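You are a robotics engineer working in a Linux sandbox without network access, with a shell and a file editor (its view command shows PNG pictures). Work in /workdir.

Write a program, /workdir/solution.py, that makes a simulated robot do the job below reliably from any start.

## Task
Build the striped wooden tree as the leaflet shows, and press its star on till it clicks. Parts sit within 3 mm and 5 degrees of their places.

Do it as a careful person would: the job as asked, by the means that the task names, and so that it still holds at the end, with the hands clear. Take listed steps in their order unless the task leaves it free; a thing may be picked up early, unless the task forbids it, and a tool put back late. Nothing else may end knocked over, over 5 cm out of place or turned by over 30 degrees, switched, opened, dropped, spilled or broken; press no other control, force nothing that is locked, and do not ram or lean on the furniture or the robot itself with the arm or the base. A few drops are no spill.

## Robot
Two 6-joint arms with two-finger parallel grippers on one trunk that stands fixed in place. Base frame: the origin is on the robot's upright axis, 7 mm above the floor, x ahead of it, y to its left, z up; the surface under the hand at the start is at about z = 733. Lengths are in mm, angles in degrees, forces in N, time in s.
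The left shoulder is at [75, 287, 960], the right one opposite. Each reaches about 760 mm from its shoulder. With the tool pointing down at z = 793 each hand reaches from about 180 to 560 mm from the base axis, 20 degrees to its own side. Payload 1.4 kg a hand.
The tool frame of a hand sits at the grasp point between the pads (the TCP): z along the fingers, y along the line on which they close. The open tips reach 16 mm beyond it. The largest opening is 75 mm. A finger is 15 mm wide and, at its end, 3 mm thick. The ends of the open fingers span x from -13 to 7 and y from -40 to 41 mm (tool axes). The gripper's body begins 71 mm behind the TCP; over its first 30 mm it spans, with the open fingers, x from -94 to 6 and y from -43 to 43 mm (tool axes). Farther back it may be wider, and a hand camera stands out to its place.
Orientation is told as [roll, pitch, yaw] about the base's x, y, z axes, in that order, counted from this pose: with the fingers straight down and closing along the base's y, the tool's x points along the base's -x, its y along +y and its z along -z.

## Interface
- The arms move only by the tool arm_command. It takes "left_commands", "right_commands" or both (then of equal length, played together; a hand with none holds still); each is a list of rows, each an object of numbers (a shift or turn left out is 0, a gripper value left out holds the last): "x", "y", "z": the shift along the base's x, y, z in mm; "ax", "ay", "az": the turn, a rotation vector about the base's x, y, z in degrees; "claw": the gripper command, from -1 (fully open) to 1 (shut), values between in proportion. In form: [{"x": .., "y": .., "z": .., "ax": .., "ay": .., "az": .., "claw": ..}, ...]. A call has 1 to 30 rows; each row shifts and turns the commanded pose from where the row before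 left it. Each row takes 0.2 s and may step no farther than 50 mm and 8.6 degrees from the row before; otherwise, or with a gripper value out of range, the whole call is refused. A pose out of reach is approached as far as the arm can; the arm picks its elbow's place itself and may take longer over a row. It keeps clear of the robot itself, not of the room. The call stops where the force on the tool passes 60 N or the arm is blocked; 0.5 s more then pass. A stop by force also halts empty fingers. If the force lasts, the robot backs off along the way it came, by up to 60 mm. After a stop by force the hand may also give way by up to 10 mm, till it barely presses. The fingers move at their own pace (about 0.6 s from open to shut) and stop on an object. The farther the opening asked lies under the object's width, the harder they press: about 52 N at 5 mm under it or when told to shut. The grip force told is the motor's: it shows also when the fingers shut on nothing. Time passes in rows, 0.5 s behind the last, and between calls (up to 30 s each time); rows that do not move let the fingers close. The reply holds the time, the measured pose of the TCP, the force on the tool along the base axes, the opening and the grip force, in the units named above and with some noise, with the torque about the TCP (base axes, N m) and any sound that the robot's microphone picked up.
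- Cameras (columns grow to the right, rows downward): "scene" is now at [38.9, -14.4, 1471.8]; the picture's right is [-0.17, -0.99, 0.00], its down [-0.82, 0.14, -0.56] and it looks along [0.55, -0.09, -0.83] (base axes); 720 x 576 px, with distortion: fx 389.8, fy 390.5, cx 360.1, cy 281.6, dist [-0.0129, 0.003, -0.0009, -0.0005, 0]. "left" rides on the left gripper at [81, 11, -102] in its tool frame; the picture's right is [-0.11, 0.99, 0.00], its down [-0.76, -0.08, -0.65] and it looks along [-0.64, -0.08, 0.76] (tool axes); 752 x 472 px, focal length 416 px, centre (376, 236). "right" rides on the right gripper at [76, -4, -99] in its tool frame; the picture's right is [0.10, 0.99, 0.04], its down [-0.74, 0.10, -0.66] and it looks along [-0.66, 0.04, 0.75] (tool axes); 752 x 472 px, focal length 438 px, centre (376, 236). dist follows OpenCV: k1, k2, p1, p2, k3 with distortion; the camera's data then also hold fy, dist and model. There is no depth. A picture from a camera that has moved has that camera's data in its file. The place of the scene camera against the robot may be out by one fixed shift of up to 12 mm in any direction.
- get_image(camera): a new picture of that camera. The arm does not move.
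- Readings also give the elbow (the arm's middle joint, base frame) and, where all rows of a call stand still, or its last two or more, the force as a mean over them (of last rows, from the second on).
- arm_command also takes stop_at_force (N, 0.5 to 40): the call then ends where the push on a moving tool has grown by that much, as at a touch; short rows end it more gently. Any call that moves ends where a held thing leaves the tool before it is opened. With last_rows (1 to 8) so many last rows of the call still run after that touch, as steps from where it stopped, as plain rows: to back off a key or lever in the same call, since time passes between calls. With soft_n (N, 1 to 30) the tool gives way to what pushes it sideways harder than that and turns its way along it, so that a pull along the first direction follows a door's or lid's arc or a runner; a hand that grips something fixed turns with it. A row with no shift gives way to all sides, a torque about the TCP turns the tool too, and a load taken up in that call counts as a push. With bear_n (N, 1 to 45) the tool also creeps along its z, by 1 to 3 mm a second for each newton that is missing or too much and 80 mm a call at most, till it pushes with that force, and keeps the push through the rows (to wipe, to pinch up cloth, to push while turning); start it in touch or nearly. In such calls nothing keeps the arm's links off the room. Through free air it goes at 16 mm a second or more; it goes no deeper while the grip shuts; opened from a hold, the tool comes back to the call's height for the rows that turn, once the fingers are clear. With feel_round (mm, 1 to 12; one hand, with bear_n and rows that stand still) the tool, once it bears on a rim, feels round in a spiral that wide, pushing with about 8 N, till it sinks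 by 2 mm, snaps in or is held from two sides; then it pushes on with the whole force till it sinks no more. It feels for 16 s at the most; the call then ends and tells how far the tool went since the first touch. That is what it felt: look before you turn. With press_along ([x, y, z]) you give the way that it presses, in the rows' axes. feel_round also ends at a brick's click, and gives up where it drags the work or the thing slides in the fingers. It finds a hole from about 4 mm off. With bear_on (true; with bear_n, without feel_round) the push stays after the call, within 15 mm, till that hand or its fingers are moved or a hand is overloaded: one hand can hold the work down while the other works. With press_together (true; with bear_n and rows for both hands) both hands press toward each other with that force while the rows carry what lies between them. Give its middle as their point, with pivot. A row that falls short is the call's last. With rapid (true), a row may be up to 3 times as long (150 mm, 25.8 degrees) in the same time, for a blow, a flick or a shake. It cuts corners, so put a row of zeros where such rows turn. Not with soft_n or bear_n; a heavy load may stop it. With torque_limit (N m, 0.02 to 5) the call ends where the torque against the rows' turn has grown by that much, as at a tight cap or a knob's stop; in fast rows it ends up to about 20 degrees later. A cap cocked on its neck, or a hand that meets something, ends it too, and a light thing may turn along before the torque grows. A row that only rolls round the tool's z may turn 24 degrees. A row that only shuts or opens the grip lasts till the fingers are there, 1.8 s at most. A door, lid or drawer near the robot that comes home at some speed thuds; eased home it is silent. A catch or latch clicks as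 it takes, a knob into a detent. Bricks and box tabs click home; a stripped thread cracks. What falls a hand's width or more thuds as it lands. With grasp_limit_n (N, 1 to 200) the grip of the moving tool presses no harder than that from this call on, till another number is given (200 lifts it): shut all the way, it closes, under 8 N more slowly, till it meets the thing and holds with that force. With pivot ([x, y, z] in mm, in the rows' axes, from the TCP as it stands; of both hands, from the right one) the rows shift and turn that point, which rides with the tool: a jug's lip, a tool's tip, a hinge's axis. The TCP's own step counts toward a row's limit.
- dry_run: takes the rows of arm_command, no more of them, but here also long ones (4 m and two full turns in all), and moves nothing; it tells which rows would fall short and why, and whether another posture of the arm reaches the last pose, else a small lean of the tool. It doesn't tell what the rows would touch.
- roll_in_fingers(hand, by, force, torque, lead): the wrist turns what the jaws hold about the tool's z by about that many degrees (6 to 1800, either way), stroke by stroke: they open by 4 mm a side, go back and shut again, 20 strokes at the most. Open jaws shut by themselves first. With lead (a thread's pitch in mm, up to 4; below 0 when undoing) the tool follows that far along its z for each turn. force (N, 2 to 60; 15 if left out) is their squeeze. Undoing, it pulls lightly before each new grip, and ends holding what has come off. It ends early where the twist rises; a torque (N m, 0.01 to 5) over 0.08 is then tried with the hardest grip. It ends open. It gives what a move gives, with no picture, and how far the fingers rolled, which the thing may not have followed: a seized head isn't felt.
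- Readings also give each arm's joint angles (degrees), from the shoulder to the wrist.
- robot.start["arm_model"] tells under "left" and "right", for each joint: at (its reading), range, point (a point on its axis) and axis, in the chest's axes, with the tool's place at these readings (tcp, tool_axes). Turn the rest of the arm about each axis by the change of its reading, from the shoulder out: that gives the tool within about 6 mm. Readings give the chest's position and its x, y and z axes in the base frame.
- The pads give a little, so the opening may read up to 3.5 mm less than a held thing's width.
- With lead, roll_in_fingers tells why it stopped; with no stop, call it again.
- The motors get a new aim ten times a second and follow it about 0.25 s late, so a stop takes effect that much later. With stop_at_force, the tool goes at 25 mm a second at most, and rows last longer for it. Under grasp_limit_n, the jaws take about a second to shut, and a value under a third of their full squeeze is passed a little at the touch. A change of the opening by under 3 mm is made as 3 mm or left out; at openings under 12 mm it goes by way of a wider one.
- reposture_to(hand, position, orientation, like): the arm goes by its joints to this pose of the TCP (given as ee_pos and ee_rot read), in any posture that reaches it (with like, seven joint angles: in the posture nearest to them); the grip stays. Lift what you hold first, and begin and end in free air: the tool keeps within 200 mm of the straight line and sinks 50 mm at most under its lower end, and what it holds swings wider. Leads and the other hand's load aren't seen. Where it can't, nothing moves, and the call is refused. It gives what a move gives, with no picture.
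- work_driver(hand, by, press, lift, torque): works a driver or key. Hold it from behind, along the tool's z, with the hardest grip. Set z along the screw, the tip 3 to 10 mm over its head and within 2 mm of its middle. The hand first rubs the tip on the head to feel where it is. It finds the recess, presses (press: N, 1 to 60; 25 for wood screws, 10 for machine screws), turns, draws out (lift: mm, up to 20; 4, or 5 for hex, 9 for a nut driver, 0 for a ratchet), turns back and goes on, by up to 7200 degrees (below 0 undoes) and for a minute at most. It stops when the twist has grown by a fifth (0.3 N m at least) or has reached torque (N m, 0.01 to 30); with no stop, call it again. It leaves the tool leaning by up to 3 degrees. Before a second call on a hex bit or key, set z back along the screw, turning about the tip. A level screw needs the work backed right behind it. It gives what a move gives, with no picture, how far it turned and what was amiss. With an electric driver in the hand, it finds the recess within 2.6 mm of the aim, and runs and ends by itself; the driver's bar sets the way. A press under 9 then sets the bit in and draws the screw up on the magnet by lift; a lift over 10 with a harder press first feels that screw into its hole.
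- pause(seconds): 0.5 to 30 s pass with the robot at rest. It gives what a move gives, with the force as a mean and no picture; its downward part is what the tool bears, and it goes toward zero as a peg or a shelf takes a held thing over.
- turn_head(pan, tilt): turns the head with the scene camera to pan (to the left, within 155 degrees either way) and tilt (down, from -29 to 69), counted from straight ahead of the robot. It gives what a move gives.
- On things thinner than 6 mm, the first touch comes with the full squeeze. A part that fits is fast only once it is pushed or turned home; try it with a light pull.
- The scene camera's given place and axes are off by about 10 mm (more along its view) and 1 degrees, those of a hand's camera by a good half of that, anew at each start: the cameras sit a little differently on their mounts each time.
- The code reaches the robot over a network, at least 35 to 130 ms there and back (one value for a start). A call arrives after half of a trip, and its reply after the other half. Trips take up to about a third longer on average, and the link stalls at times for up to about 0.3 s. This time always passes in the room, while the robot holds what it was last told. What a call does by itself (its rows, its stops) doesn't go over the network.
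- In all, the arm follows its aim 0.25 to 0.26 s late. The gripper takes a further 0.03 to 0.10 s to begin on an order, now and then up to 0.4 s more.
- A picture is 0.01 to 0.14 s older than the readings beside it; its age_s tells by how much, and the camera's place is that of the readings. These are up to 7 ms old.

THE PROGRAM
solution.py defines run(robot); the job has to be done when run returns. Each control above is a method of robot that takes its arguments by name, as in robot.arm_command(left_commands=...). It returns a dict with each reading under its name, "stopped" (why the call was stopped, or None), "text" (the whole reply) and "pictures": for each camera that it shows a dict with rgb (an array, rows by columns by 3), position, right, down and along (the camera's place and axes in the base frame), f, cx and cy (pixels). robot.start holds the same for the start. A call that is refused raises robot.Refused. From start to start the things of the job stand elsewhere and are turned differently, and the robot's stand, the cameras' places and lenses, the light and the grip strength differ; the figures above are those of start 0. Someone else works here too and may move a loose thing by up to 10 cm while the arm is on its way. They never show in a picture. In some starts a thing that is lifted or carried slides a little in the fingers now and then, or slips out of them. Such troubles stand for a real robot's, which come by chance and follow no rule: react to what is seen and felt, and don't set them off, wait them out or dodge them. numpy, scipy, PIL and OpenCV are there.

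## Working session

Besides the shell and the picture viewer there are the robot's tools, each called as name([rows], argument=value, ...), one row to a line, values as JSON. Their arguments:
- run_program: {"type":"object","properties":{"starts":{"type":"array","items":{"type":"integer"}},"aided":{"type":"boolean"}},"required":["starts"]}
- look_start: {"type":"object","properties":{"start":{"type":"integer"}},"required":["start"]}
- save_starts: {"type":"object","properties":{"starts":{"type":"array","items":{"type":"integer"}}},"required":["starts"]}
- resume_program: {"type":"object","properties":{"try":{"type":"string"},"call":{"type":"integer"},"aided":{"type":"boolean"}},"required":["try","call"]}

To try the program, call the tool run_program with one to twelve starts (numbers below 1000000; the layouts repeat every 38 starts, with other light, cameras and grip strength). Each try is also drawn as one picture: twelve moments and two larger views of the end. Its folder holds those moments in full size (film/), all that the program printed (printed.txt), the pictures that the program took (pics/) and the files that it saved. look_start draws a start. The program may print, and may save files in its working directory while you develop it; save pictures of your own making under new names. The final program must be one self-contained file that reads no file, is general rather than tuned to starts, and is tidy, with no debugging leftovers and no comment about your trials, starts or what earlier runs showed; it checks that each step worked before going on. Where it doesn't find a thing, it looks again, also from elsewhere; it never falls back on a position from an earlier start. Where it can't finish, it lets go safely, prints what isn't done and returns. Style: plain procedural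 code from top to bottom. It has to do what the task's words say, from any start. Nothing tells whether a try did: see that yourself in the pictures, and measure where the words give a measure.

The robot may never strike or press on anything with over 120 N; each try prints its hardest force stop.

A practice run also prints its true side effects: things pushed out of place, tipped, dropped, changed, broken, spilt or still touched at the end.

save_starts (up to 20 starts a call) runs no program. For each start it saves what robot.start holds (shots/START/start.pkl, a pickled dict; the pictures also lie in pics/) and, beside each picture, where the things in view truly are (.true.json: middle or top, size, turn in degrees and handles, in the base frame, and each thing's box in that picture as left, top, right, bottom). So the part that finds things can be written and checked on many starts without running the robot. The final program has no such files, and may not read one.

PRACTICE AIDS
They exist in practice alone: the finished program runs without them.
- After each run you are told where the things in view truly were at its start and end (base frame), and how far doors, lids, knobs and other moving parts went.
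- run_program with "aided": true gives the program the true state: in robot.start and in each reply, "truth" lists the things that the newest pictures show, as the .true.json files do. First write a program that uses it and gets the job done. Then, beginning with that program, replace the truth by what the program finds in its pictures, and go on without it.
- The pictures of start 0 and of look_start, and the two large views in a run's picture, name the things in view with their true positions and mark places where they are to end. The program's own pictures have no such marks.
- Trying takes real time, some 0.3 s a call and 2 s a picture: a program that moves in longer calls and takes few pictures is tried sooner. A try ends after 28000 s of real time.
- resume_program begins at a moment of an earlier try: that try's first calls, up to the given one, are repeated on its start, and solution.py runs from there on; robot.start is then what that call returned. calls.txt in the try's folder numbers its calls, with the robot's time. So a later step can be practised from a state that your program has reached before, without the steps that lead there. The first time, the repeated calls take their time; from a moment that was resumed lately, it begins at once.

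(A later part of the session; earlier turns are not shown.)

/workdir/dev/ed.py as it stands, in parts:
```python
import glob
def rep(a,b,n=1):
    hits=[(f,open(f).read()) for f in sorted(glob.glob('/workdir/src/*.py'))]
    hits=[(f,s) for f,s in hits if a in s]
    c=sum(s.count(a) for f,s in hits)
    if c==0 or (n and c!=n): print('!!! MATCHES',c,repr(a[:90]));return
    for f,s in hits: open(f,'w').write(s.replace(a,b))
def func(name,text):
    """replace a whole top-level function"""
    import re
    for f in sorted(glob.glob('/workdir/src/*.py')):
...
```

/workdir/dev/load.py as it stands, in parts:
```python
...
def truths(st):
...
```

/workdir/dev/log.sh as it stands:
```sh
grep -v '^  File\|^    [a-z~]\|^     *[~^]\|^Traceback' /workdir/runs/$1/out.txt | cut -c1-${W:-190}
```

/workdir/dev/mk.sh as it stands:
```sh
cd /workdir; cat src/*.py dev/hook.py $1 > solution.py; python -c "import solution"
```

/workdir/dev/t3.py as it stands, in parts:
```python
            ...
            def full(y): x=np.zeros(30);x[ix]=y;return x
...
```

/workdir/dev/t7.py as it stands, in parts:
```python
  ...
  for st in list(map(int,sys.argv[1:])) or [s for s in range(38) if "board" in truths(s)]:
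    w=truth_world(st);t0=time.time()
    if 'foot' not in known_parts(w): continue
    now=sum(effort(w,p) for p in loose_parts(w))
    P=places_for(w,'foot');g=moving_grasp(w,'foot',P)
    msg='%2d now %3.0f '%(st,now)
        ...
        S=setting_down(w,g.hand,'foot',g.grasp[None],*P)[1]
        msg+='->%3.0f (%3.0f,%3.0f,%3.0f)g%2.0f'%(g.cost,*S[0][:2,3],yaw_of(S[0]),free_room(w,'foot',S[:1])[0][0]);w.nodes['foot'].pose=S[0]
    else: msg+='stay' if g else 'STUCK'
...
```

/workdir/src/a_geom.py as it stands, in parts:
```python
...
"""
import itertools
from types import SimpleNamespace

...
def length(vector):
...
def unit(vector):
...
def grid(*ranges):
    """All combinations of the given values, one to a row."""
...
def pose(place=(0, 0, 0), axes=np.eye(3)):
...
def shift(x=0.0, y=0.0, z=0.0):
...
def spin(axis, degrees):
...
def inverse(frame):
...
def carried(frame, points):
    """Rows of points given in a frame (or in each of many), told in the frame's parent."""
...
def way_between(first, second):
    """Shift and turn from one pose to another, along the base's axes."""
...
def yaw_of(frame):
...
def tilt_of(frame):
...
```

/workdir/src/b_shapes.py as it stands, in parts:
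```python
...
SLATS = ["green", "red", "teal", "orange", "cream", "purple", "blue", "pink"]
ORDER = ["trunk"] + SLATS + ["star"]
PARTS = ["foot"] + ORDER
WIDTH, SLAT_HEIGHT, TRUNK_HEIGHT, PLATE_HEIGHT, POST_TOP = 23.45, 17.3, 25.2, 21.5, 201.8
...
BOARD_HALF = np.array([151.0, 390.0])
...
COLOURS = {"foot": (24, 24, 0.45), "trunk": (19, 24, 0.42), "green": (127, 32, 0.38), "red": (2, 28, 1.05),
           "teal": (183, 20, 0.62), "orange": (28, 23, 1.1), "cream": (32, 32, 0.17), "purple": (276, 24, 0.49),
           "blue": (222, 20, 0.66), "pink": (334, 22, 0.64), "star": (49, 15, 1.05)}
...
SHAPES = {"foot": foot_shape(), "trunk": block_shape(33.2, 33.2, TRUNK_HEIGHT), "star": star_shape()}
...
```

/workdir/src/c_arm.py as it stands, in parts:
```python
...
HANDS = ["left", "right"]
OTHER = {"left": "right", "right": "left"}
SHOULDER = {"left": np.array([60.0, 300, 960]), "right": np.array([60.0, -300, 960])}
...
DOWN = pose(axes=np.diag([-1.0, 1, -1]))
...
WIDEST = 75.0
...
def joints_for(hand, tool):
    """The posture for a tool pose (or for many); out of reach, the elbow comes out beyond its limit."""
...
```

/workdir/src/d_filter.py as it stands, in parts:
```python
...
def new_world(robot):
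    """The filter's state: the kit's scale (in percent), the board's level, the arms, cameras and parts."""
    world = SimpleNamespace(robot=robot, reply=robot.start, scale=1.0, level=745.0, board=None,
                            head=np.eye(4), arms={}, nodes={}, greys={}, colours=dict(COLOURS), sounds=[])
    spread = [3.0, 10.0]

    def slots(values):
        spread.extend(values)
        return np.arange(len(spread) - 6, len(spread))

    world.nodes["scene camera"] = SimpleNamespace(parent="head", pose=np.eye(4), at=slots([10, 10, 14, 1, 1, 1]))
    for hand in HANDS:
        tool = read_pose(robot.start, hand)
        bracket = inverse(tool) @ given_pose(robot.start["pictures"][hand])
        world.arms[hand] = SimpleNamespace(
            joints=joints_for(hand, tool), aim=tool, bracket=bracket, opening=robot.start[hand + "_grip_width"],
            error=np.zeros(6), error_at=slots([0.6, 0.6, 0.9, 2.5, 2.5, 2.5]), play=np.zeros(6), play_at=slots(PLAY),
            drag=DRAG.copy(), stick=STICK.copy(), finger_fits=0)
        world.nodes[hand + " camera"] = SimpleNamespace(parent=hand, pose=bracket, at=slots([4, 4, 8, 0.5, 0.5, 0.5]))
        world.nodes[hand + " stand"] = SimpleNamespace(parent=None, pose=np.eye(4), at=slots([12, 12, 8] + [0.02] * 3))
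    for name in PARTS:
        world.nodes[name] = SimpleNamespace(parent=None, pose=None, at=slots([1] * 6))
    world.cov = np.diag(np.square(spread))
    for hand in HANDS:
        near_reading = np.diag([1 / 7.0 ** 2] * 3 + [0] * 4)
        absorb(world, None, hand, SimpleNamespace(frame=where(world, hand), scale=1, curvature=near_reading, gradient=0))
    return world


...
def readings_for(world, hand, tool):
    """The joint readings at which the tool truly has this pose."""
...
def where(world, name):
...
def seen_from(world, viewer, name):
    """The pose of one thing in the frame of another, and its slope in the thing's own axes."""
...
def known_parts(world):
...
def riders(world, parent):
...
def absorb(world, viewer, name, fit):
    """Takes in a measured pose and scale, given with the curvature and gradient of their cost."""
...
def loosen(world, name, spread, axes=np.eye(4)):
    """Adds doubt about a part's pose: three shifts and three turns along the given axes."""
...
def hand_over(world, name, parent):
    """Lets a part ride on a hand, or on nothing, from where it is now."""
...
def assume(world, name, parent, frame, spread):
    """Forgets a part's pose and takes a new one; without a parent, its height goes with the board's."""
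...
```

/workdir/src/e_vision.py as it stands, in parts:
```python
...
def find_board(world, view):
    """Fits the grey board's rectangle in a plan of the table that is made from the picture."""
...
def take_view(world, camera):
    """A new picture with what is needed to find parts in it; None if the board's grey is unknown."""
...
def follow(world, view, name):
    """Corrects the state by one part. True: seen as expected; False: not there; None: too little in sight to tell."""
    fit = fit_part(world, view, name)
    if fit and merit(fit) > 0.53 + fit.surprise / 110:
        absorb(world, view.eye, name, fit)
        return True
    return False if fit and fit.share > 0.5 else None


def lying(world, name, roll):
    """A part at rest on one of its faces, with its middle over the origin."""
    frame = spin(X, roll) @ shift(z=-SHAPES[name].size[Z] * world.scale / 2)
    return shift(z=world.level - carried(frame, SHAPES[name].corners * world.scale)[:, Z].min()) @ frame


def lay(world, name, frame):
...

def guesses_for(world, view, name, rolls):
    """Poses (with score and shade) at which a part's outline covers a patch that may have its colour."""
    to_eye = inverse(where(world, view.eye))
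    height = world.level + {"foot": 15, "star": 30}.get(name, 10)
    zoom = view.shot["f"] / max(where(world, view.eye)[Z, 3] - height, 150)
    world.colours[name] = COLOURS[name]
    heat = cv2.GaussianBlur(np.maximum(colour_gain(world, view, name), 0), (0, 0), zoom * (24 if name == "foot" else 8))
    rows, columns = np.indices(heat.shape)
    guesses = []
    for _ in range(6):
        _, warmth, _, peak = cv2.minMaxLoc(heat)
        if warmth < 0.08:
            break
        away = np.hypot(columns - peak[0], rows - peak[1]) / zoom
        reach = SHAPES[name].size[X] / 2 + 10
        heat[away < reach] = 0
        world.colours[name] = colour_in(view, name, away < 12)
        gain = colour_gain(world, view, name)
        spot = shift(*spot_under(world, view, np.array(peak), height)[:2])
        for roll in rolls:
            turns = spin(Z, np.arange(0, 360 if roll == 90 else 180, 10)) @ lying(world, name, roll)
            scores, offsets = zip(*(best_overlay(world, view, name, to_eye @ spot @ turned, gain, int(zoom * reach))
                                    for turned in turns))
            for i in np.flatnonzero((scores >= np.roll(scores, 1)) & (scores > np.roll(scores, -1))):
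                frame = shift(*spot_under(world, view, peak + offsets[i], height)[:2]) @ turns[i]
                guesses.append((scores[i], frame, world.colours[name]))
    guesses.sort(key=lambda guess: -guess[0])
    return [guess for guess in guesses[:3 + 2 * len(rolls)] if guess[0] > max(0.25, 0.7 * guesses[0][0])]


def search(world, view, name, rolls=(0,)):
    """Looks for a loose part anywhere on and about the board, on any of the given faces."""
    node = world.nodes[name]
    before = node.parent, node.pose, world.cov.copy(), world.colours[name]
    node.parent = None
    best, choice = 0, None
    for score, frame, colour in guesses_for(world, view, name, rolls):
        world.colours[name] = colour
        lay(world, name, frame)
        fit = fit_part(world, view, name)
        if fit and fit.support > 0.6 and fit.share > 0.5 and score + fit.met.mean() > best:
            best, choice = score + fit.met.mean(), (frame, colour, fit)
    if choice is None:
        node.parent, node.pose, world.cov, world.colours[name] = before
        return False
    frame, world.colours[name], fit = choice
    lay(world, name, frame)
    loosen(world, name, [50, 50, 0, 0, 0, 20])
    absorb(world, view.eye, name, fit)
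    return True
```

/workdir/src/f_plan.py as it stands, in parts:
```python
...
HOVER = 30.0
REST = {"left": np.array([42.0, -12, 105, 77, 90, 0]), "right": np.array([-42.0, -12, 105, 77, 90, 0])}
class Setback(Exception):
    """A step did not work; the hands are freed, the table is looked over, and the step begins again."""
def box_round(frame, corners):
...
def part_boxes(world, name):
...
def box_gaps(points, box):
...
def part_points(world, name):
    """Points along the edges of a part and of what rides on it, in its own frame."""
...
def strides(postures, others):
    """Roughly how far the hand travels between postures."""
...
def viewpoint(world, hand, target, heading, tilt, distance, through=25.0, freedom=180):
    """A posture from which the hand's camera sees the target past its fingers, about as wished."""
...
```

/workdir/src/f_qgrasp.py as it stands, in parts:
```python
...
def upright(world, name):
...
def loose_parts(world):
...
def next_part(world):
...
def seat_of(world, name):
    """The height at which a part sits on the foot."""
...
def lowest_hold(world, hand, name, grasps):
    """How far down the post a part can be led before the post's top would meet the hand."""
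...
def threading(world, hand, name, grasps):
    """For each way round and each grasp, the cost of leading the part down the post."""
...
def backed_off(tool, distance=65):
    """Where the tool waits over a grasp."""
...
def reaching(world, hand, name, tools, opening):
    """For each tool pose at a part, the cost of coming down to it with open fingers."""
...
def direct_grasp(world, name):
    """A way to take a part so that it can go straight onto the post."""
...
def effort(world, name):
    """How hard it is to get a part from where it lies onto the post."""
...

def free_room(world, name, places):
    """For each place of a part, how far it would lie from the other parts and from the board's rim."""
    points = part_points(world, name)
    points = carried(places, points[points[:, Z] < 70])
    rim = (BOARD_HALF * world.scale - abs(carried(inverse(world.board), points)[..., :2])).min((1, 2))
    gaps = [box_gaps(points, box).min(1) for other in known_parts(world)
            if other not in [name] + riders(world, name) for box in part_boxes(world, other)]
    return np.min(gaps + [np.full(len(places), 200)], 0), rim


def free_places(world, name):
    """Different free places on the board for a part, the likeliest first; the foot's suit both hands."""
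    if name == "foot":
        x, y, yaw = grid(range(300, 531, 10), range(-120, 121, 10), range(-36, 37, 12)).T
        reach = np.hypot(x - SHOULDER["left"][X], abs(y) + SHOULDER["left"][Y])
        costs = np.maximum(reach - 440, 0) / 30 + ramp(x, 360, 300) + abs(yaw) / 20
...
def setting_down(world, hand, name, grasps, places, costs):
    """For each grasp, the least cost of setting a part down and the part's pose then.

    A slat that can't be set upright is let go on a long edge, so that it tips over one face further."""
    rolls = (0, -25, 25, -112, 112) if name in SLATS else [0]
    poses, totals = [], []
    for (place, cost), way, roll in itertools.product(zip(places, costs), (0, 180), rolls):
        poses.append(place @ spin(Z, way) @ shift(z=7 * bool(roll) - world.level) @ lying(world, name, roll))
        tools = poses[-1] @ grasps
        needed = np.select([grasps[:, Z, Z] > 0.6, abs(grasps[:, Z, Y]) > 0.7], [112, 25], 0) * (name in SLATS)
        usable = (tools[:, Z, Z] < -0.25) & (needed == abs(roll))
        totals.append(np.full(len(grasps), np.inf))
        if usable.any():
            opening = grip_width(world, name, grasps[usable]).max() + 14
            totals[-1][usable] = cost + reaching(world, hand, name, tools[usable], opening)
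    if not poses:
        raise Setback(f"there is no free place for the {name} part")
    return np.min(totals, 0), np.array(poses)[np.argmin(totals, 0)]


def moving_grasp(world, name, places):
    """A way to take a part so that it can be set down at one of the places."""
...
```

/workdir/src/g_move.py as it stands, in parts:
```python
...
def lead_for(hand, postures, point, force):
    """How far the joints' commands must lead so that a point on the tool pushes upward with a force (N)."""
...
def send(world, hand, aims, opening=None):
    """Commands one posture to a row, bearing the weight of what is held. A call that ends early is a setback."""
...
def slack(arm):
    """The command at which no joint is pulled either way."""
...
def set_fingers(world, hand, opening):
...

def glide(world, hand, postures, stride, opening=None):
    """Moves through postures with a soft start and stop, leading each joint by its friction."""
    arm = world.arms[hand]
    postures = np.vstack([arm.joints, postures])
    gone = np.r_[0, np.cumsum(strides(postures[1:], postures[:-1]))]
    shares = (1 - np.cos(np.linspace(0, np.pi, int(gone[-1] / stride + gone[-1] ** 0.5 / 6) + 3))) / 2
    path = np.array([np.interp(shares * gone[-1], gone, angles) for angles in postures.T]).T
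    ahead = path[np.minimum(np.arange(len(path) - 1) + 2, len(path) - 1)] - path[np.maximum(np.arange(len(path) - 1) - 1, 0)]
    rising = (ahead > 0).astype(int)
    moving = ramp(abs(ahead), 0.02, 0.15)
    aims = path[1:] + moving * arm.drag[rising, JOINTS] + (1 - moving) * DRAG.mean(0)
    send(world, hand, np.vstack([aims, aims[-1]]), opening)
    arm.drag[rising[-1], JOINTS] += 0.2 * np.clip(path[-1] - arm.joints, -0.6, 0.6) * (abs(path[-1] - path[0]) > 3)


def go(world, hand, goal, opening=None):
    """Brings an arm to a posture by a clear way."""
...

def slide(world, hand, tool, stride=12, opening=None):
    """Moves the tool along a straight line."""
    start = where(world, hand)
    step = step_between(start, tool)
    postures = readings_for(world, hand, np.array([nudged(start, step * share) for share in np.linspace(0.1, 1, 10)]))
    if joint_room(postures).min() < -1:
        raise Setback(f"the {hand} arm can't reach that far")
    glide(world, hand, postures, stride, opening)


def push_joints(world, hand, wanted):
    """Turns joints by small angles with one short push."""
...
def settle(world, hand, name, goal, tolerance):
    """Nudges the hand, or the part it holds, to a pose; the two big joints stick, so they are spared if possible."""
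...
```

save_starts(starts=[38,39,40,41,42,43,44,45,46,47,48,49,50,51,52,53,54,55,56,57])

```text
shots/38: start.pkl, pics/000_scene.true.json, pics/000_right.true.json, pics/000_left.true.json
shots/39: start.pkl, pics/000_scene.true.json, pics/000_right.true.json, pics/000_left.true.json
shots/40: start.pkl, pics/000_scene.true.json, pics/000_right.true.json, pics/000_left.true.json
shots/41: start.pkl, pics/000_scene.true.json, pics/000_right.true.json, pics/000_left.true.json
shots/42: start.pkl, pics/000_scene.true.json, pics/000_right.true.json, pics/000_left.true.json
shots/43: start.pkl, pics/000_scene.true.json, pics/000_right.true.json, pics/000_left.true.json
shots/44: start.pkl, pics/000_scene.true.json, pics/000_right.true.json, pics/000_left.true.json
shots/45: start.pkl, pics/000_scene.true.json, pics/000_right.true.json, pics/000_left.true.json
shots/46: start.pkl, pics/000_scene.true.json, pics/000_right.true.json, pics/000_left.true.json
shots/47: start.pkl, pics/000_scene.true.json, pics/000_right.true.json, pics/000_left.true.json
shots/48: start.pkl, pics/000_scene.true.json, pics/000_right.true.json, pics/000_left.true.json
shots/49: start.pkl, pics/000_scene.true.json, pics/000_right.true.json, pics/000_left.true.json
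shots/50: start.pkl, pics/000_scene.true.json, pics/000_right.true.json, pics/000_left.true.json
shots/51: start.pkl, pics/000_scene.true.json, pics/000_right.true.json, pics/000_left.true.json
shots/52: start.pkl, pics/000_scene.true.json, pics/000_right.true.json, pics/000_left.true.json
shots/53: start.pkl, pics/000_scene.true.json, pics/000_right.true.json, pics/000_left.true.json
shots/54: start.pkl, pics/000_scene.true.json, pics/000_right.true.json, pics/000_left.true.json
shots/55: start.pkl, pics/000_scene.true.json, pics/000_right.true.json, pics/000_left.true.json
shots/56: start.pkl, pics/000_scene.true.json, pics/000_right.true.json, pics/000_left.true.json
shots/57: start.pkl, pics/000_scene.true.json, pics/000_right.true.json, pics/000_left.true.json
```

save_starts(starts=[58,59,60,61,62,63,64,65,66,67,68,69,70,71,72,73,74,75,96,134])

```text
shots/58: start.pkl, pics/000_scene.true.json, pics/000_right.true.json, pics/000_left.true.json
shots/59: start.pkl, pics/000_scene.true.json, pics/000_right.true.json, pics/000_left.true.json
shots/60: start.pkl, pics/000_scene.true.json, pics/000_right.true.json, pics/000_left.true.json
shots/61: start.pkl, pics/000_scene.true.json, pics/000_right.true.json, pics/000_left.true.json
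shots/62: start.pkl, pics/000_scene.true.json, pics/000_right.true.json, pics/000_left.true.json
shots/63: start.pkl, pics/000_scene.true.json, pics/000_right.true.json, pics/000_left.true.json
shots/64: start.pkl, pics/000_scene.true.json, pics/000_right.true.json, pics/000_left.true.json
shots/65: start.pkl, pics/000_scene.true.json, pics/000_right.true.json, pics/000_left.true.json
shots/66: start.pkl, pics/000_scene.true.json, pics/000_right.true.json, pics/000_left.true.json
shots/67: start.pkl, pics/000_scene.true.json, pics/000_right.true.json, pics/000_left.true.json
shots/68: start.pkl, pics/000_scene.true.json, pics/000_right.true.json, pics/000_left.true.json
shots/69: start.pkl, pics/000_scene.true.json, pics/000_right.true.json, pics/000_left.true.json
shots/70: start.pkl, pics/000_scene.true.json, pics/000_right.true.json, pics/000_left.true.json
shots/71: start.pkl, pics/000_scene.true.json, pics/000_right.true.json, pics/000_left.true.json
shots/72: start.pkl, pics/000_scene.true.json, pics/000_right.true.json, pics/000_left.true.json
shots/73: start.pkl, pics/000_scene.true.json, pics/000_right.true.json, pics/000_left.true.json
shots/74: start.pkl, pics/000_scene.true.json, pics/000_right.true.json, pics/000_left.true.json
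shots/75: start.pkl, pics/000_scene.true.json, pics/000_right.true.json, pics/000_left.true.json
shots/96: start.pkl, pics/000_scene.true.json, pics/000_right.true.json, pics/000_left.true.json
shots/134: start.pkl, pics/000_scene.true.json, pics/000_right.true.json, pics/000_left.true.json
```

```bash
cd /workdir && cat > /tmp/e.py <<'EOF'
exec(open('/workdir/dev/ed.py').read())
func('places_for','''
def effort_after(world, name, place):
    """The effort that a part at this place leaves: for the foot that of the whole tree, else of the next steps."""
    future = copy.copy(world)
    future.nodes = copy.deepcopy(world.nodes)
    future.nodes[name].parent, future.nodes[name].pose = None, place
    if name != "foot":
        return sum(effort(future, part) for part in loose_parts(future) if part in (name, next_part(world)))
    total = 0
    for part in ORDER:
        total += effort(future, part) if part in loose_parts(future) else 0
        future.nodes[part].parent, future.nodes[part].pose = "foot", shift(z=seat_of(world, part))
    return total


def places_for(world, name):
    """Places for a part, each with its cost."""
    places = free_places(world, name)
    return places, np.array([rank / 3 + effort_after(world, name, place) for rank, place in enumerate(places)])
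''')
rep('import itertools\n','import copy\nimport itertools\n')
func('free_room','''
def free_room(world, name, places):
    """For each place of a part, how far it would lie from the other things and from the board's rim."""
    points = part_points(world, name)
    points = points[points[:, Z] < 70]
    rim = (BOARD_HALF * world.scale - abs(carried(inverse(world.board) @ places, points)[..., :2])).min((1, 2))
    if name == "foot":
        points = np.vstack([points, part_points(world, SLATS[0]) + [0, 0, seat_of(world, SLATS[0])]])
    boxes = [box for other in known_parts(world) if other not in [name] + riders(world, name)
             for box in part_boxes(world, other)]
    if world.peg is not None:
        boxes.append(box_round(pose(world.peg), grid((-24, 24), (-24, 24), (0, 10))))
    gaps = [box_gaps(carried(places, points), box).min(1) for box in boxes]
    return np.min(gaps + [np.full(len(places), 200)], 0), rim
''')
rep('board=None,\n','board=None, peg=None,\n')
EOF
python /tmp/e.py
sed -i "s/now=sum(effort(w,p) for p in loose_parts(w))/w.peg=where(w,'star')[:3,3] if 'star' in known_parts(w) else None;now=effort_after(w,'foot',where(w,'foot'))/; s/    w=truth_world(st);t0/    if 'board' not in truths(st): continue\n    w=truth_world(st);t0/" dev/t7.py
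python - <<'EOF'
exec(open('/workdir/dev/load.py').read())
for st in (20,58,96,134):
    T=truths(st);print(st,' '.join('%s(%d,%d,%d)'%(n,*T[n]['centre'][:2],T[n]['yaw']) for n in PARTS+['board'] if n in T))
z=[[pickle.load(open(f'shots/{s}/start.pkl','rb'))[h+'_ee_pos'] for h in HANDS] for s in range(76)];z=np.array(z);print(z.min(0),z.max(0))
EOF
export OMP_NUM_THREADS=1; (python dev/t7.py 28 $(seq 38 57) > /tmp/a.txt 2>&1 &  python dev/t7.py $(seq 58 75) 96 134 > /tmp/b.txt 2>&1; wait); cat /tmp/a.txt /tmp/b.txt
```

```text
20 foot(525,46,-71) trunk(374,-3,8) green(387,-146,123) red(325,179,130) teal(673,-58,-166) orange(209,121,-74) cream(461,250,124) purple(622,-230,-47) blue(293,141,131) pink(714,-150,-28) star(459,-165,-55) board(465,-36,-52)
58 foot(525,46,-71) trunk(374,-3,8) green(387,-146,123) red(325,179,130) teal(673,-58,-166) orange(209,121,-74) cream(460,250,123) purple(622,-230,-47) blue(293,141,131) pink(714,-150,-28) star(459,-165,-55) board(465,-36,-52)
96 foot(525,46,-71) trunk(374,-3,8) green(387,-146,123) red(325,179,130) teal(673,-58,-166) orange(209,121,-74) cream(458,248,125) purple(622,-230,-47) blue(293,141,131) pink(714,-150,-28) star(459,-165,-55) board(465,-36,-52)
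134 foot(525,46,-71) trunk(374,-3,8) green(387,-146,123) red(325,179,130) teal(673,-58,-166) orange(209,121,-74) cream(462,251,124) purple(622,-230,-47) blue(293,141,131) pink(714,-150,-28) star(459,-165,-55) board(465,-36,-52)
[[ 221.3   36.8  963.5]
 [ 249.3 -476.1  961.4]] [[ 354.5  505.  1030.2]
 [ 347.5  -12.4 1025.4]]
28 now 150 -> 24 (440,100,-144)g23 5s
38 now  58 -> 25 (470,-20,180)g34 pink(313,-158,-125):4 t0 l0 7s
39 now  28 stay orange(207,100,-84):6 t18 l0 11s
40 now 115 -> 59 (530,-100,180)g34 red(630,-274,106):7 t18 l0 cream(611,138,116):1 t0 l0 blue(360,181,-47):1 t0 l0 8s
41 now  45 ->  5 (440, 90, 36)g18 4s
43 now  58 -> 25 (380, 20,  0)g33 pink(310,-345,0):0 t0 l0 6s
44 now  75 -> 43 (320, 90,180)g39 pink(195,-133,-105):16 t0 l-20 20s
45 now  70 -> 10 (410, 50,  0)g28 7s
46 now 150 ->  7 (390, 50,  0)g36 5s
47 now  77 ->  6 (410, 60, 36)g27 6s
48 now  33 -> 31 (390,-70,-36)g45 red(211,-372,-88):7 t35 l0 11s
49 now  25 -> 11 (420,-50,  0)g34 [trunk 9] 6s
50 now  67 -> 35 (300,120, 36)g46 blue(206,199,78):8 t18 l0 10s
51 now  32 -> 29 (400, 60,180)g41 cream(564,118,-106):4 t18 l0 8s
52 now  75 -> 11 (420,  0, 12)g12 [trunk 8] 4s
54 now  92 -> 30 (450,  0,180)g20 green(611,-134,-85):10 t18 l0 7s
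55 now  56 ->  9 (460, 70, 36)g18 6s
56 now  37 -> 31 (420,-70,144)g50 blue(203,-78,-94):9 t35 l0 13s
57 now  26 ->  8 (430, 60,  0)g38 6s
58 now 156 -> 95 (460, 70, 24)g26 cream(460,250,123):2 t0 l0 pink(714,-150,-28):*** 10s
59 now 128 -> 32 (480,  0,  0)g21 teal(610,-290,77):8 t18 l0 6s
60 now  70 -> 32 (470,-50,-12)g24 orange(288,255,161):0 t0 l0 6s
61 now 153 -> 38 (490, 10,-168)g11 [trunk 9] 6s
62 now  90 -> 35 (440,-80,-36)g41 cream(558,85,-98):10 t0 l-12 13s
63 now   4 stay 7s
64 now  43 -> 13 (520,-90,-36)g44 5s
65 now  65 -> 13 (370,-20,180)g10 7s
66 now 150 -> 24 (440,100,-144)g23 5s
67 now 123 -> 10 (390, 20,-168)g47 5s
68 now  55 -> 18 (430,120,-144)g22 5s
69 now  74 -> 11 (400,  0,180)g12 6s
70 now  47 -> 45 (410,-40,-36)g36 teal(226,-153,75):8 t35 l0 11s
71 now 153 -> 61 (530,-100,  0)g38 green(581,190,64):5 t0 l0 cream(368,280,107):2 t0 l0 blue(347,-75,-107):1 t0 l0 10s
72 now  83 -> 32 (310,-120,180)g23 orange(213,294,94):6 t18 l0 9s
73 now 150 -> 13 (410, 30,-168)g21 6s
74 now  92 -> 12 (490, 30,  0)g38 7s
75 now  30 ->  8 (430,  0,180)g40 6s
96 now 155 -> 81 (460, 70, 24)g26 pink(714,-150,-28):*** 9s
134 now 163 ->103 (460, 70, 24)g26 cream(462,251,124):12 t0 l12 pink(714,-150,-28):*** 13s
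```

```bash
cd /workdir && cat > src/h_task.py <<'EOF'


# ---------------------------------------------------------------- looking

DISTINCT_FIRST = ["green", "teal", "blue", "purple", "red", "pink", "star", "orange", "foot", "trunk", "cream"]


def look(world, camera):
    """Takes a picture and corrects the state by every part in it; view.seen tells which were as expected."""
    view = take_view(world, camera)
    if view is None:
        raise Setback(f"the {camera} camera doesn't see the board")
    names = [name for name in DISTINCT_FIRST if name in known_parts(world)]
    view.seen = {name: follow(world, view, name) for name in names}
    if any(view.seen.values()):
        view.seen.update({name: follow(world, view, name) for name in names if view.seen[name] is False})
    if any(view.seen[name] for name in riders(world, "foot")):
        view.seen["foot"] = True
    return view


def look_from(world, hand, posture):
    go(world, hand, posture, WIDEST)
    send(world, hand, [slack(world.arms[hand])])
    return look(world, hand)


def look_at(world, hand, name):
    """Makes sure of a loose part's place with a hand's camera, also if it was moved a little."""
    loosen(world, name, [3, 3, 0.3, 0, 0, 3])
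    view = look(world, hand)
    if view.seen[name] is False and not search(world, view, name):
        forget(world, name)
        raise Setback(f"the {name} part is not where it was")


def forget(world, name):
    """A part has to be found anew; the foot is kept clear of at its old place till then."""
    world.missing.add(name)
    if name != "foot":
        world.nodes[name].parent = world.nodes[name].pose = None


def find_missing(world, view):
    for name in [name for name in DISTINCT_FIRST if name in world.missing]:
        if not (name == world.offered and sits_on_tree(world, view, name)):
            search(world, view, name)
    if world.peg is None and "star" not in world.missing:
        world.peg = where(world, "star")[:3, 3]


def sits_on_tree(world, view, name):
    """Whether a part shows in its place on the post; if so, it counts as part of the tree."""
    assume(world, name, "foot", shift(z=seat_of(world, name)), [0.5, 0.5, 0.6, 0.5, 0.5, 2.5])
    if follow(world, view, name):
        world.missing.discard(name)
        return True
    forget(world, name)
    return False


def rest(world, hand):
    go(world, hand, REST[hand])
    if world.arms[hand].opening < WIDEST - 3:
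        set_fingers(world, hand, WIDEST)


def survey(world):
    """Looks over the table with the empty hands out of the way, and finds the parts that were moved."""
    for hand in sorted(HANDS, key=lambda hand: -strides(world.arms[hand].joints, REST[hand])):
        if not riders(world, hand):
            rest(world, hand)
    view = look(world, "scene")
    for name in riders(world, None):
        if view.seen[name] is False:
            search(world, view, name)
    find_missing(world, view)
    return view


def bearing(hand, point):
    away = point[:2] - SHOULDER[hand][:2]
    return np.degrees(np.arctan2(away[Y], away[X]))


def look_over(world, hand, point, turn=0, tilt=0):
    """A picture of a spot on the table from well above it."""
    distance = 420 if "foot" in world.missing else 300
    return look_from(world, hand, viewpoint(
        world, hand, np.r_[point[:2], world.level], bearing(hand, point) + turn, tilt, distance, 35, 90))


def scan(world, name):
    """Looks for a part all over the board and round it with the hands' cameras."""
    spots = carried(world.board, grid((130, -110), (0, -190, -380, 190, 380), [0]))
    for spot in spots:
        hand = HANDS[int(spot[Y] < 0)]
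        with contextlib.suppress(Setback):
            rest(world, OTHER[hand])
            find_missing(world, look_over(world, hand, spot, tilt=-10))
        if name not in world.missing:
            return
    world.tries_left -= 5
    raise Setback(f"the {name} part can't be found")


def calibrate(world):
    """Shows the parts to each hand's camera from several sides, so that the filter learns the arms' errors."""
    for hand in HANDS:
        places = np.array([where(world, name)[:2, 3] for name in known_parts(world)])
        nearest = places[length(places - SHOULDER[hand][:2] * [1, 0.6] - [330, 0]).argsort()[:4]]
        for point, turn, tilt in zip(nearest, (0, 50, -50, 0), (-10, -5, -5, 15)):
            find_missing(world, look_over(world, hand, (point + nearest.mean(0)) / 2, turn, tilt))
        rest(world, hand)
    find_board(world, survey(world))
    world.calibrated = True


# ---------------------------------------------------------------- taking and putting down

def approach(world, hand, name, grasp, opening):
    """Brings the tool, step by step and looking each time, to a pose on a loose part."""
    middle = (where(world, name) @ shift(z=SHAPES[name].size[Z] / 2))[:3, 3]
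    heading = yaw_of(where(world, name) @ grasp @ DOWN)
    go(world, hand, viewpoint(world, hand, middle, heading, 0, 240 + SHAPES[name].size[Z] / 2), WIDEST)
    send(world, hand, [slack(world.arms[hand])])
    for close in (False, True):
        planned = where(world, name)
        look_at(world, hand, name)
        tool = where(world, name) @ grasp
        if abs(way_between(planned, where(world, name))).max() > 10:
            raise Setback(f"the {name} part lies elsewhere than was thought")
        if close:
            slide(world, hand, shift(z=1) @ tool)
        else:
            go(world, hand, readings_for(world, hand, backed_off(tool)), opening)
    loosen(world, name, [2, 2, 0.3, 0, 0, 1])
    if look(world, hand).seen[name] is False:
        slide(world, hand, backed_off(where(world, hand)))
        raise Setback(f"the {name} part is not at the fingers")
    settle(world, hand, hand, where(world, name) @ grasp, [1.5, 1.5, 2, 2, 2, 2])


def pick(world, plan):
    """Takes a part and lifts it."""
    hand, name = plan.hand, plan.name
    approach(world, hand, name, plan.grasp, plan.opening)
    world.handled.add(name)
    set_fingers(world, hand, 0)
    if not -5 < world.arms[hand].opening - plan.width < 10:
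        set_fingers(world, hand, max(plan.opening, world.arms[hand].opening + 10))
        slide(world, hand, backed_off(where(world, hand)))
        raise Setback(f"the fingers did not close on the {name} part")
    hand_over(world, name, hand)
    centre_in_fingers(world, name)
    slide(world, hand, shift(z=50) @ where(world, hand))
    check_hold(world, hand, name)


def centre_in_fingers(world, name):
    """Closing pads turn a part's faces flat against them and push it to their middle."""
    node = world.nodes[name]
    across = node.pose[:3, abs(node.pose[Y, :3]).argmax()]
    squaring = Rotation.align_vectors([[0, np.sign(across[Y]), 0]], [across])[0].as_matrix()
    squared = shift(z=8) @ pose(axes=squaring) @ shift(z=-8) @ node.pose
    off_middle = (squared @ shift(z=SHAPES[name].size[Z] * world.scale / 2))[Y, 3]
    assume(world, name, node.parent, shift(y=-off_middle) @ squared, [1.5, 0.7, 1.5, 1, 2, 1])


def check_hold(world, hand, name):
    """Sees that a part is still in the fingers, and how it sits there now."""
    loosen(world, name, [1.5, 0.2, 1.5, 0.3, 2, 0.3], where(world, hand))
    view = look(world, hand)
    if not view.seen[name]:
        loosen(world, name, [7, 2, 7, 3, 10, 5], where(world, hand))
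        view.seen[name] = follow(world, view, name)
    if world.arms[hand].opening < 2 or view.seen[name] is False:
        raise Setback(f"the {name} part does not sit in the fingers as it should")


def let_go(world, hand, name, gap=20):
    """Opens the fingers and backs away."""
    hand_over(world, name, None)
    set_fingers(world, hand, world.arms[hand].opening + gap)
    slide(world, hand, backed_off(where(world, hand), 45))


def put_down(world, hand, name, places):
    """Sets the held part down at the best of the places."""
    costs, poses = setting_down(world, hand, name, inverse(world.nodes[name].pose)[None], *places)
    if not np.isfinite(costs[0]):
        raise Setback(f"the {name} part can't be set down")
    go(world, hand, readings_for(world, hand, shift(z=45) @ poses[0] @ inverse(world.nodes[name].pose)))
    check_hold(world, hand, name)
    slide(world, hand, poses[0] @ inverse(world.nodes[name].pose), 8)
    settle(world, hand, name, poses[0], [8, 8, 3, 3, 3, 5])
    frame = where(world, name)
    let_go(world, hand, name, 14)
    if tilt_of(poses[0]) > 1:
        forget(world, name)
    else:
        lay(world, name, shift(*frame[:2, 3], world.level) @ spin(Z, yaw_of(frame)))


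def move(world, name, most=np.inf):
    """Moves a part to a better place, if that can be done at no more than the given cost."""
    places = places_for(world, name)
    plan = len(places[0]) and moving_grasp(world, name, places)
    if not plan or plan.cost > most:
        return False
    pick(world, plan)
    put_down(world, plan.hand, name, places)
    return True


def drag(world, name):
    """Draws a part that no grasp reaches toward the middle of the board, with the shut fingertips on its top."""
    frame = where(world, name)
    top = carried(frame, SHAPES[name].corners * world.scale)
    top = np.r_[top[:, :2].mean(0), top[:, Z].max() + 3]
    hand = HANDS[int(top[Y] < 0)]
    turn, pitch, roll = grid(range(-45, 46, 15), range(-30, 66, 5), range(-105, 106, 15)).T
    tools = pose(top) @ spin(Z, bearing(hand, top) + turn) @ spin(Y, -pitch) @ spin(Z, roll) @ DOWN @ shift(z=-17)
    way = shift(*70 * unit(free_places(world, name)[0][:2, 3] - top[:2]))
    costs = reaching(world, hand, name, tools, 0) + reaching(world, hand, name, way @ tools, 0) + abs(pitch) / 40
    if not np.isfinite(costs.min()):
        return False
    approach(world, hand, name, inverse(frame) @ tools[costs.argmin()], 0)
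    world.handled.add(name)
    slide(world, hand, shift(z=-18) @ tools[costs.argmin()])
    slide(world, hand, shift(z=-18) @ way @ tools[costs.argmin()], 6, start=shift(z=-18) @ tools[costs.argmin()])
    slide(world, hand, backed_off(where(world, hand), 45))
    forget(world, name)
    return True


def make_way(world, name):
    """Gets a part to where it can be taken: by moving it, or else a neighbour that is in the way."""
    neighbours = sorted((length(where(world, other)[:2, 3] - where(world, name)[:2, 3]), other)
                        for other in riders(world, None) if other != name)
    if not (move(world, name) or (name != "star" and drag(world, name))
            or any(move(world, other) for distance, other in neighbours if distance < 220)):
        world.tries_left -= 5
        raise Setback(f"the {name} part lies where it can't be taken")


# ---------------------------------------------------------------- building

def watch_post(world, hand, ahead):
    """A posture in which a hand's camera sees the top of the post from the side."""
    foot = where(world, "foot")
    target = foot[:3, 3] + ahead + [0, 0, POST_TOP * world.scale]
    heading = min((yaw_of(foot) + side + 180) % 360 - 180 for side in (-90, 90)) + 180 * (hand == "right")
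    return viewpoint(world, hand, target, heading, 40, 280, -15, 48)


def over_post(world, name, height):
    """The pose of a held part in line with the post, at a height above the foot's underside."""
    foot = where(world, "foot")
    return foot @ shift(z=height) @ spin(Z, 180 * (foot[:3, X] @ where(world, name)[:3, X] < 0))


def on_post(world, name):
    place = seen_from(world, "foot", name)[0][:3, 3]
    return length(place[:2]) < 6 and place[Z] < POST_TOP * world.scale - 4


def watch(world, hand, name):
    """Measures the held part against the post with both hands' cameras."""
    loosen(world, "foot", [1, 1, 0.1, 0, 0, 1])
    check_hold(world, hand, name)
    if not look(world, OTHER[hand]).seen["foot"]:
        raise Setback("the foot is not where it was")


def line_up(world, hand, name):
    """Brings the held part's hole just over the post."""
    top, grasp = POST_TOP * world.scale, inverse(world.nodes[name].pose)
    way = 180 * threading(world, hand, name, grasp[None]).argmin()
    go(world, hand, readings_for(world, hand, where(world, "foot") @ shift(z=top + HOVER) @ spin(Z, way) @ grasp))
    go(world, OTHER[hand], watch_post(world, OTHER[hand], (where(world, name) - where(world, hand))[:3, 3] * [0.4, 0.4, 0]))
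    for _ in range(8):
        watch(world, hand, name)
        goal = over_post(world, name, top + 7)
        miss = way_between(where(world, name), goal)
        if length(miss[:2]) < 1.1 and abs(miss[Z]) < 5 and abs(miss[3:]).max() < 2:
            return
        if length(miss[:3]) > 8:
            slide(world, hand, goal @ inverse(world.nodes[name].pose), 8)
        settle(world, hand, name, goal, [0.6, 0.6, 3.5, 1.2, 1.2, 1.2])
    raise Setback(f"the {name} part does not come in line with the post")


def dip(world, hand, name, height):
    """Lowers the held part by the shoulder alone, which moves it straight down at the post's height."""
    lever = length(where(world, name)[:2, 3] - SHOULDER[hand][:2]) - 20
    for _ in range(4):
        drop = seen_from(world, "foot", name)[0][Z, 3] - height
        if drop < 2:
            break
        push_joints(world, hand, np.eye(6)[1] * np.degrees(min(drop, 12) / lever))


def thread(world, hand, name):
    """Leads the held part over the post and down it as far as the hand can follow."""
    world.offered = name
    if not on_post(world, name):
        line_up(world, hand, name)
        dip(world, hand, name, POST_TOP * world.scale - 12)
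        watch(world, hand, name)
        if not on_post(world, name):
            raise Setback(f"the {name} part did not go onto the post")
    grasp = inverse(world.nodes[name].pose)
    slide(world, hand, over_post(world, name, lowest_hold(world, hand, name, grasp) + 1) @ grasp, 10)
    let_go(world, hand, name)
    forget(world, name)
    loosen(world, "foot", [3, 3, 0.1, 0, 0, 3])
    if not any(sits_on_tree(world, look(world, camera), name) for camera in (OTHER[hand], hand)):
        raise Setback(f"the {name} part does not show in its place")


def press_star(world, hand):
    arm = world.arms[hand]
    line_up(world, hand, "star")
    dip(world, hand, "star", POST_TOP * world.scale - 8)
    watch(world, hand, "star")
    start = slack(arm)
    lead = lead_for(hand, arm.joints + arm.error, world.nodes["star"].pose[:3, 3], -1)
    for force in range(3, 52, 3):
        send(world, hand, start + np.outer([force - 2, force - 1, force], lead))
        print(force, world.reply[hand + "_force"], arm.joints - start)
        watch(world, hand, "star")
        if "click" in world.reply["text"]:
            break
    send(world, hand, slack(arm) + np.outer(np.linspace(force, 0, 10), lead))
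    watch(world, hand, "star")
    let_go(world, hand, "star")
    forget(world, "star")
    print("SITS", sits_on_tree(world, look(world, OTHER[hand]), "star"))
    world.tries_left = 0


def advance(world):
    """Does the next step of the job, whichever that is."""
    name = next_part(world)
    for hand in HANDS:
        for held in riders(world, hand):
            if held != name or np.isinf(threading(world, hand, name, inverse(world.nodes[name].pose)[None]).min()):
                return put_down(world, hand, held, places_for(world, held))
            return press_star(world, hand) if name == "star" else thread(world, hand, name)
    if "foot" in world.missing:
        return scan(world, "foot")
    if not world.calibrated:
        return calibrate(world)
    if name in world.missing or (world.missing and not world.foot_placed):
        return scan(world, min(world.missing, key=ORDER.index))
    if not world.foot_placed:
        move(world, "foot", effort_after(world, "foot", where(world, "foot")) - 10)
        world.foot_placed = True
        return None
    plan = upright(world, name) and direct_grasp(world, name)
    return pick(world, plan) if plan else make_way(world, name)


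def note_losses(world):
    """What has slipped from the fingers has to be found again."""
    for hand in HANDS:
        for name in riders(world, hand):
            set_fingers(world, hand, 0)
            if world.arms[hand].opening < 2:
                frame = where(world, name)
                lay(world, name, shift(*frame[:2, 3], world.level) @ spin(Z, yaw_of(frame)))
                forget(world, name)


def run(robot):
    world = new_world(robot)
    for hand in HANDS:
        glide(world, hand, [joints_for(hand, shift(z=50) @ world.arms[hand].aim), REST[hand]], 50)
    while next_part(world) and world.tries_left > 0:
        try:
            survey(world)
            advance(world)
        except (Setback, robot.Refused) as setback:
            print(setback)
            world.tries_left -= 1
            note_losses(world)
    survey(world)
EOF
cat > /tmp/e.py <<'EOF'
exec(open('/workdir/dev/ed.py').read())
rep('import copy\n','import contextlib\nimport copy\n')
rep('colours=dict(COLOURS), sounds=[])','''colours=dict(COLOURS),
                            missing=set(PARTS), handled=set(), offered=None, calibrated=False, foot_placed=False,
                            tries_left=12)''')
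rep('''def slide(world, hand, tool, stride=12, opening=None):
    """Moves the tool along a straight line."""
    start = where(world, hand)
''','''def slide(world, hand, tool, stride=12, start=None):
    """Moves the tool along a straight line, from where it is unless told otherwise."""
    start = where(world, hand) if start is None else start
''')
rep('glide(world, hand, postures, stride, opening)\n','glide(world, hand, postures, stride)\n')
rep('def glide(world, hand, postures, stride, opening=None):','def glide(world, hand, postures, stride):')
rep('send(world, hand, np.vstack([aims, aims[-1]]), opening)','send(world, hand, np.vstack([aims, aims[-1]]))')
rep('''def search(world, view, name, rolls=(0,)):
    """Looks for a loose part anywhere on and about the board, on any of the given faces."""
''','''def search(world, view, name):
    """Looks for a loose part anywhere on and about the board."""
''')
rep('in guesses_for(world, view, name, rolls):\n        world','in guesses_for(world, view, name):\n        world')
rep('def guesses_for(world, view, name, rolls):','''def faces_for(world, name):
    """The ways in which a part may lie: upright until it has been handled."""
    if name == "foot" or name not in world.handled:
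        return [np.eye(4)]
    return [np.eye(4), spin(X, 90)] + {"star": [], "trunk": [spin(Y, 90)]}.get(name, [spin(X, 180)])


def guesses_for(world, view, name):''')
rep('''        for roll in rolls:
            turns = spin(Z, np.arange(0, 360 if roll == 90 else 180, 10)) @ lying(world, name, roll)''','''        for face in faces:
            turns = spin(Z, np.arange(0, 360 if face[Z, Y] > 0.5 else 180, 10)) @ lying(world, name, face)''')
rep('''    guesses = []
    for _ in range(6):''','''    faces, guesses = faces_for(world, name), []
    for _ in range(6):''')
rep('3 + 2 * len(rolls)','3 + 2 * len(faces)')
rep('def lying(world, name, roll):','def lying(world, name, face):')
rep('frame = spin(X, roll) @ shift(z=-SHAPES','frame = face @ shift(z=-SHAPES')
rep('@ lying(world, name, roll))','@ lying(world, name, spin(X, roll)))')
rep('''    absorb(world, view.eye, name, fit)
    return True
''','''    absorb(world, view.eye, name, fit)
    world.missing.discard(name)
    return True
''')
EOF
python /tmp/e.py; sed -i "s/for _n in 'survey calibrate pick .*'.split/for _n in 'calibrate approach put_down move drag make_way thread line_up dip press_star let_go forget scan'.split/" dev/hook.py; sh dev/mk.sh
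```

```text
(no output)
```

run_program(starts=[14,20,6])

```text
start 14: the program ran to its end; ended at 952 s after 576 calls; force stops 0; side effects: st star is still touched; picture: runs/021_start14/film.png
truly, at the start (base frame, mm): tree foot middle [565.0, -37.0, 853.0], turned 21.0 degrees; tree trunk middle [397.0, -79.0, 764.0], turned -163.0 degrees; green tree slat middle [520.0, -369.0, 760.0], turned 165.0 degrees; red tree slat middle [529.0, 204.0, 760.0], turned 44.0 degrees; teal tree slat middle [393.0, -350.0, 760.0], turned -113.0 degrees; orange tree slat middle [368.0, 103.0, 760.0], turned -107.0 degrees; cream tree slat middle [633.0, 159.0, 760.0], turned 24.0 degrees; purple tree slat middle [334.0, -112.0, 760.0], turned 77.0 degrees; blue tree slat middle [377.0, 208.0, 760.0], turned 15.0 degrees; pink tree slat middle [612.0, -270.0, 760.0], turned -143.0 degrees; tree star middle [387.0, -194.0, 785.0], turned -84.0 degrees; tree parts board middle [486.0, -79.0, 753.0], turned -92.0 degrees
truly, at the end (base frame, mm): tree foot middle [367.0, -53.0, 869.0], turned 10.0 degrees; tree trunk middle [363.0, -57.0, 804.0], turned -170.0 degrees; green tree slat middle [364.0, -56.0, 825.0], turned -170.0 degrees; red tree slat middle [366.0, -55.0, 843.0], turned 10.0 degrees; teal tree slat middle [367.0, -53.0, 861.0], turned -170.0 degrees; orange tree slat middle [368.0, -52.0, 878.0], turned 10.0 degrees; cream tree slat middle [369.0, -51.0, 896.0], turned 10.0 degrees; purple tree slat middle [370.0, -50.0, 913.0], turned 10.0 degrees; blue tree slat middle [371.0, -49.0, 931.0], turned 10.0 degrees; pink tree slat middle [373.0, -48.0, 949.0], turned -170.0 degrees; tree star middle [375.0, -45.0, 992.0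], turned -171.0 degrees; tree parts board middle [486.0, -79.0, 753.0], turned -92.0 degrees
 576   952 look scene 2 !green:0.23/1 !teal:0.19/1 !blue:0.11/1 !purple:0.08/0 !red:0.18/0 !pink:0.18/2 !orange:0.07/0 !cream:0.11/0 inhand [-3.4 -0.2 42.2] post [-15.8 -12.9   6.2  -4.    4.7   0.5]

start 20: the program ran to its end; ended at 338 s after 193 calls; force stops 0; side effects: none; picture: runs/021_start20/film.png
truly, at the start (base frame, mm): tree foot middle [525.0, 46.0, 844.0], turned -71.0 degrees; tree trunk middle [374.0, -3.0, 756.0], turned 8.0 degrees; green tree slat middle [387.0, -146.0, 752.0], turned 123.0 degrees; red tree slat middle [325.0, 179.0, 752.0], turned 130.0 degrees; teal tree slat middle [673.0, -58.0, 752.0], turned -166.0 degrees; orange tree slat middle [209.0, 121.0, 752.0], turned -74.0 degrees; cream tree slat middle [461.0, 250.0, 746.0], turned 124.0 degrees; purple tree slat middle [622.0, -230.0, 752.0], turned -47.0 degrees; blue tree slat middle [293.0, 141.0, 752.0], turned 131.0 degrees; pink tree slat middle [714.0, -150.0, 752.0], turned -28.0 degrees; tree star middle [459.0, -165.0, 776.0], turned -55.0 degrees; tree parts board middle [465.0, -36.0, 744.0], turned -52.0 degrees; painted t-shirt middle [276.0, 521.0, 769.0], its own corners (two of the hem, then the upper outer ends) [[336.0, 573.0, 739.0], [284.0, 522.0, 738.0], [177.0, 568.0, 738.0], [367.0, 493.0, 738.0]], the middle of its top edge [196.0, 487.0, 742.0], 20% lying open
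truly, at the end (base frame, mm): tree foot middle [473.0, -14.0, 844.0], turned 0.0 degrees; green tree slat middle [473.0, -14.0, 801.0], turned -180.0 degrees; red tree slat middle [473.0, -14.0, 818.0], turned -179.0 degrees; teal tree slat middle [673.0, -58.0, 752.0], turned -166.0 degrees; orange tree slat middle [209.0, 121.0, 752.0], turned -74.0 degrees; cream tree slat middle [461.0, 250.0, 746.0], turned 124.0 degrees; purple tree slat middle [622.0, -230.0, 752.0], turned -47.0 degrees; blue tree slat middle [293.0, 141.0, 752.0], turned 131.0 degrees; pink tree slat middle [714.0, -150.0, 752.0], turned -28.0 degrees; tree star middle [459.0, -165.0, 776.0], turned -55.0 degrees; painted t-shirt middle [276.0, 521.0, 769.0], its own corners (two of the hem, then the upper outer ends) [[336.0, 573.0, 739.0], [284.0, 522.0, 738.0], [177.0, 568.0, 738.0], [367.0, 493.0, 738.0]], the middle of its top edge [196.0, 487.0, 742.0], 20% lying open
 193   333 look scene 10

start 6: the program ran to its end; ended at 6 s after 2 calls; force stops 0; side effects: none; picture: runs/021_start6/film.png
truly, at the start (base frame, mm): tree foot middle [435.0, -3.0, 856.0], turned 140.0 degrees; tree trunk middle [332.0, -17.0, 766.0], turned 36.0 degrees; green tree slat middle [444.0, 246.0, 762.0], turned 91.0 degrees; red tree slat middle [308.0, -353.0, 762.0], turned 78.0 degrees; teal tree slat middle [459.0, -180.0, 762.0], turned -46.0 degrees; orange tree slat middle [332.0, 198.0, 762.0], turned 168.0 degrees; cream tree slat middle [551.0, 247.0, 762.0], turned -117.0 degrees; purple tree slat middle [323.0, -103.0, 762.0], turned -115.0 degrees; blue tree slat middle [303.0, 279.0, 762.0], turned -142.0 degrees; pink tree slat middle [195.0, -133.0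, 762.0], turned -105.0 degrees; tree star middle [263.0, -76.0, 786.0], turned 76.0 degrees; tree parts board middle [368.0, 1.0, 754.0], turned -104.0 degrees; tree leaflet middle [654.0, -92.0, 880.0], turned -102.0 degrees
truly, at the end (base frame, mm): tree foot middle [435.0, -3.0, 856.0], turned 140.0 degrees; tree trunk middle [332.0, -17.0, 766.0], turned 36.0 degrees; green tree slat middle [444.0, 246.0, 762.0], turned 91.0 degrees; red tree slat middle [308.0, -353.0, 762.0], turned 78.0 degrees; teal tree slat middle [459.0, -180.0, 762.0], turned -46.0 degrees; orange tree slat middle [332.0, 198.0, 762.0], turned 168.0 degrees; cream tree slat middle [551.0, 247.0, 762.0], turned -117.0 degrees; purple tree slat middle [323.0, -103.0, 762.0], turned -115.0 degrees; blue tree slat middle [303.0, 279.0, 762.0], turned -142.0 degrees; pink tree slat middle [195.0, -133.0, 762.0], turned -105.0 degrees; tree star middle [263.0, -76.0, 786.0], turned 76.0 degrees; tree parts board middle [368.0, 1.0, 754.0], turned -104.0 degrees; tree leaflet middle [654.0, -92.0, 880.0], turned -102.0 degrees
<run_path>.Setback: the right arm was stopped: out of reach
```

```bash
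cd /workdir; for s in 14 20 6; do echo == $s; sh dev/log.sh 019_start$s | grep 'SETB\|>>>\|Error\|move\|drag\|scan\|SITS'; done
```

```text
== 14
== 20
== 6grep: /workdir/runs/019_start14/out.txt: No such file or directory
grep: /workdir/runs/019_start20/out.txt: No such file or directory
grep: /workdir/runs/019_start6/out.txt: No such file or directory
```

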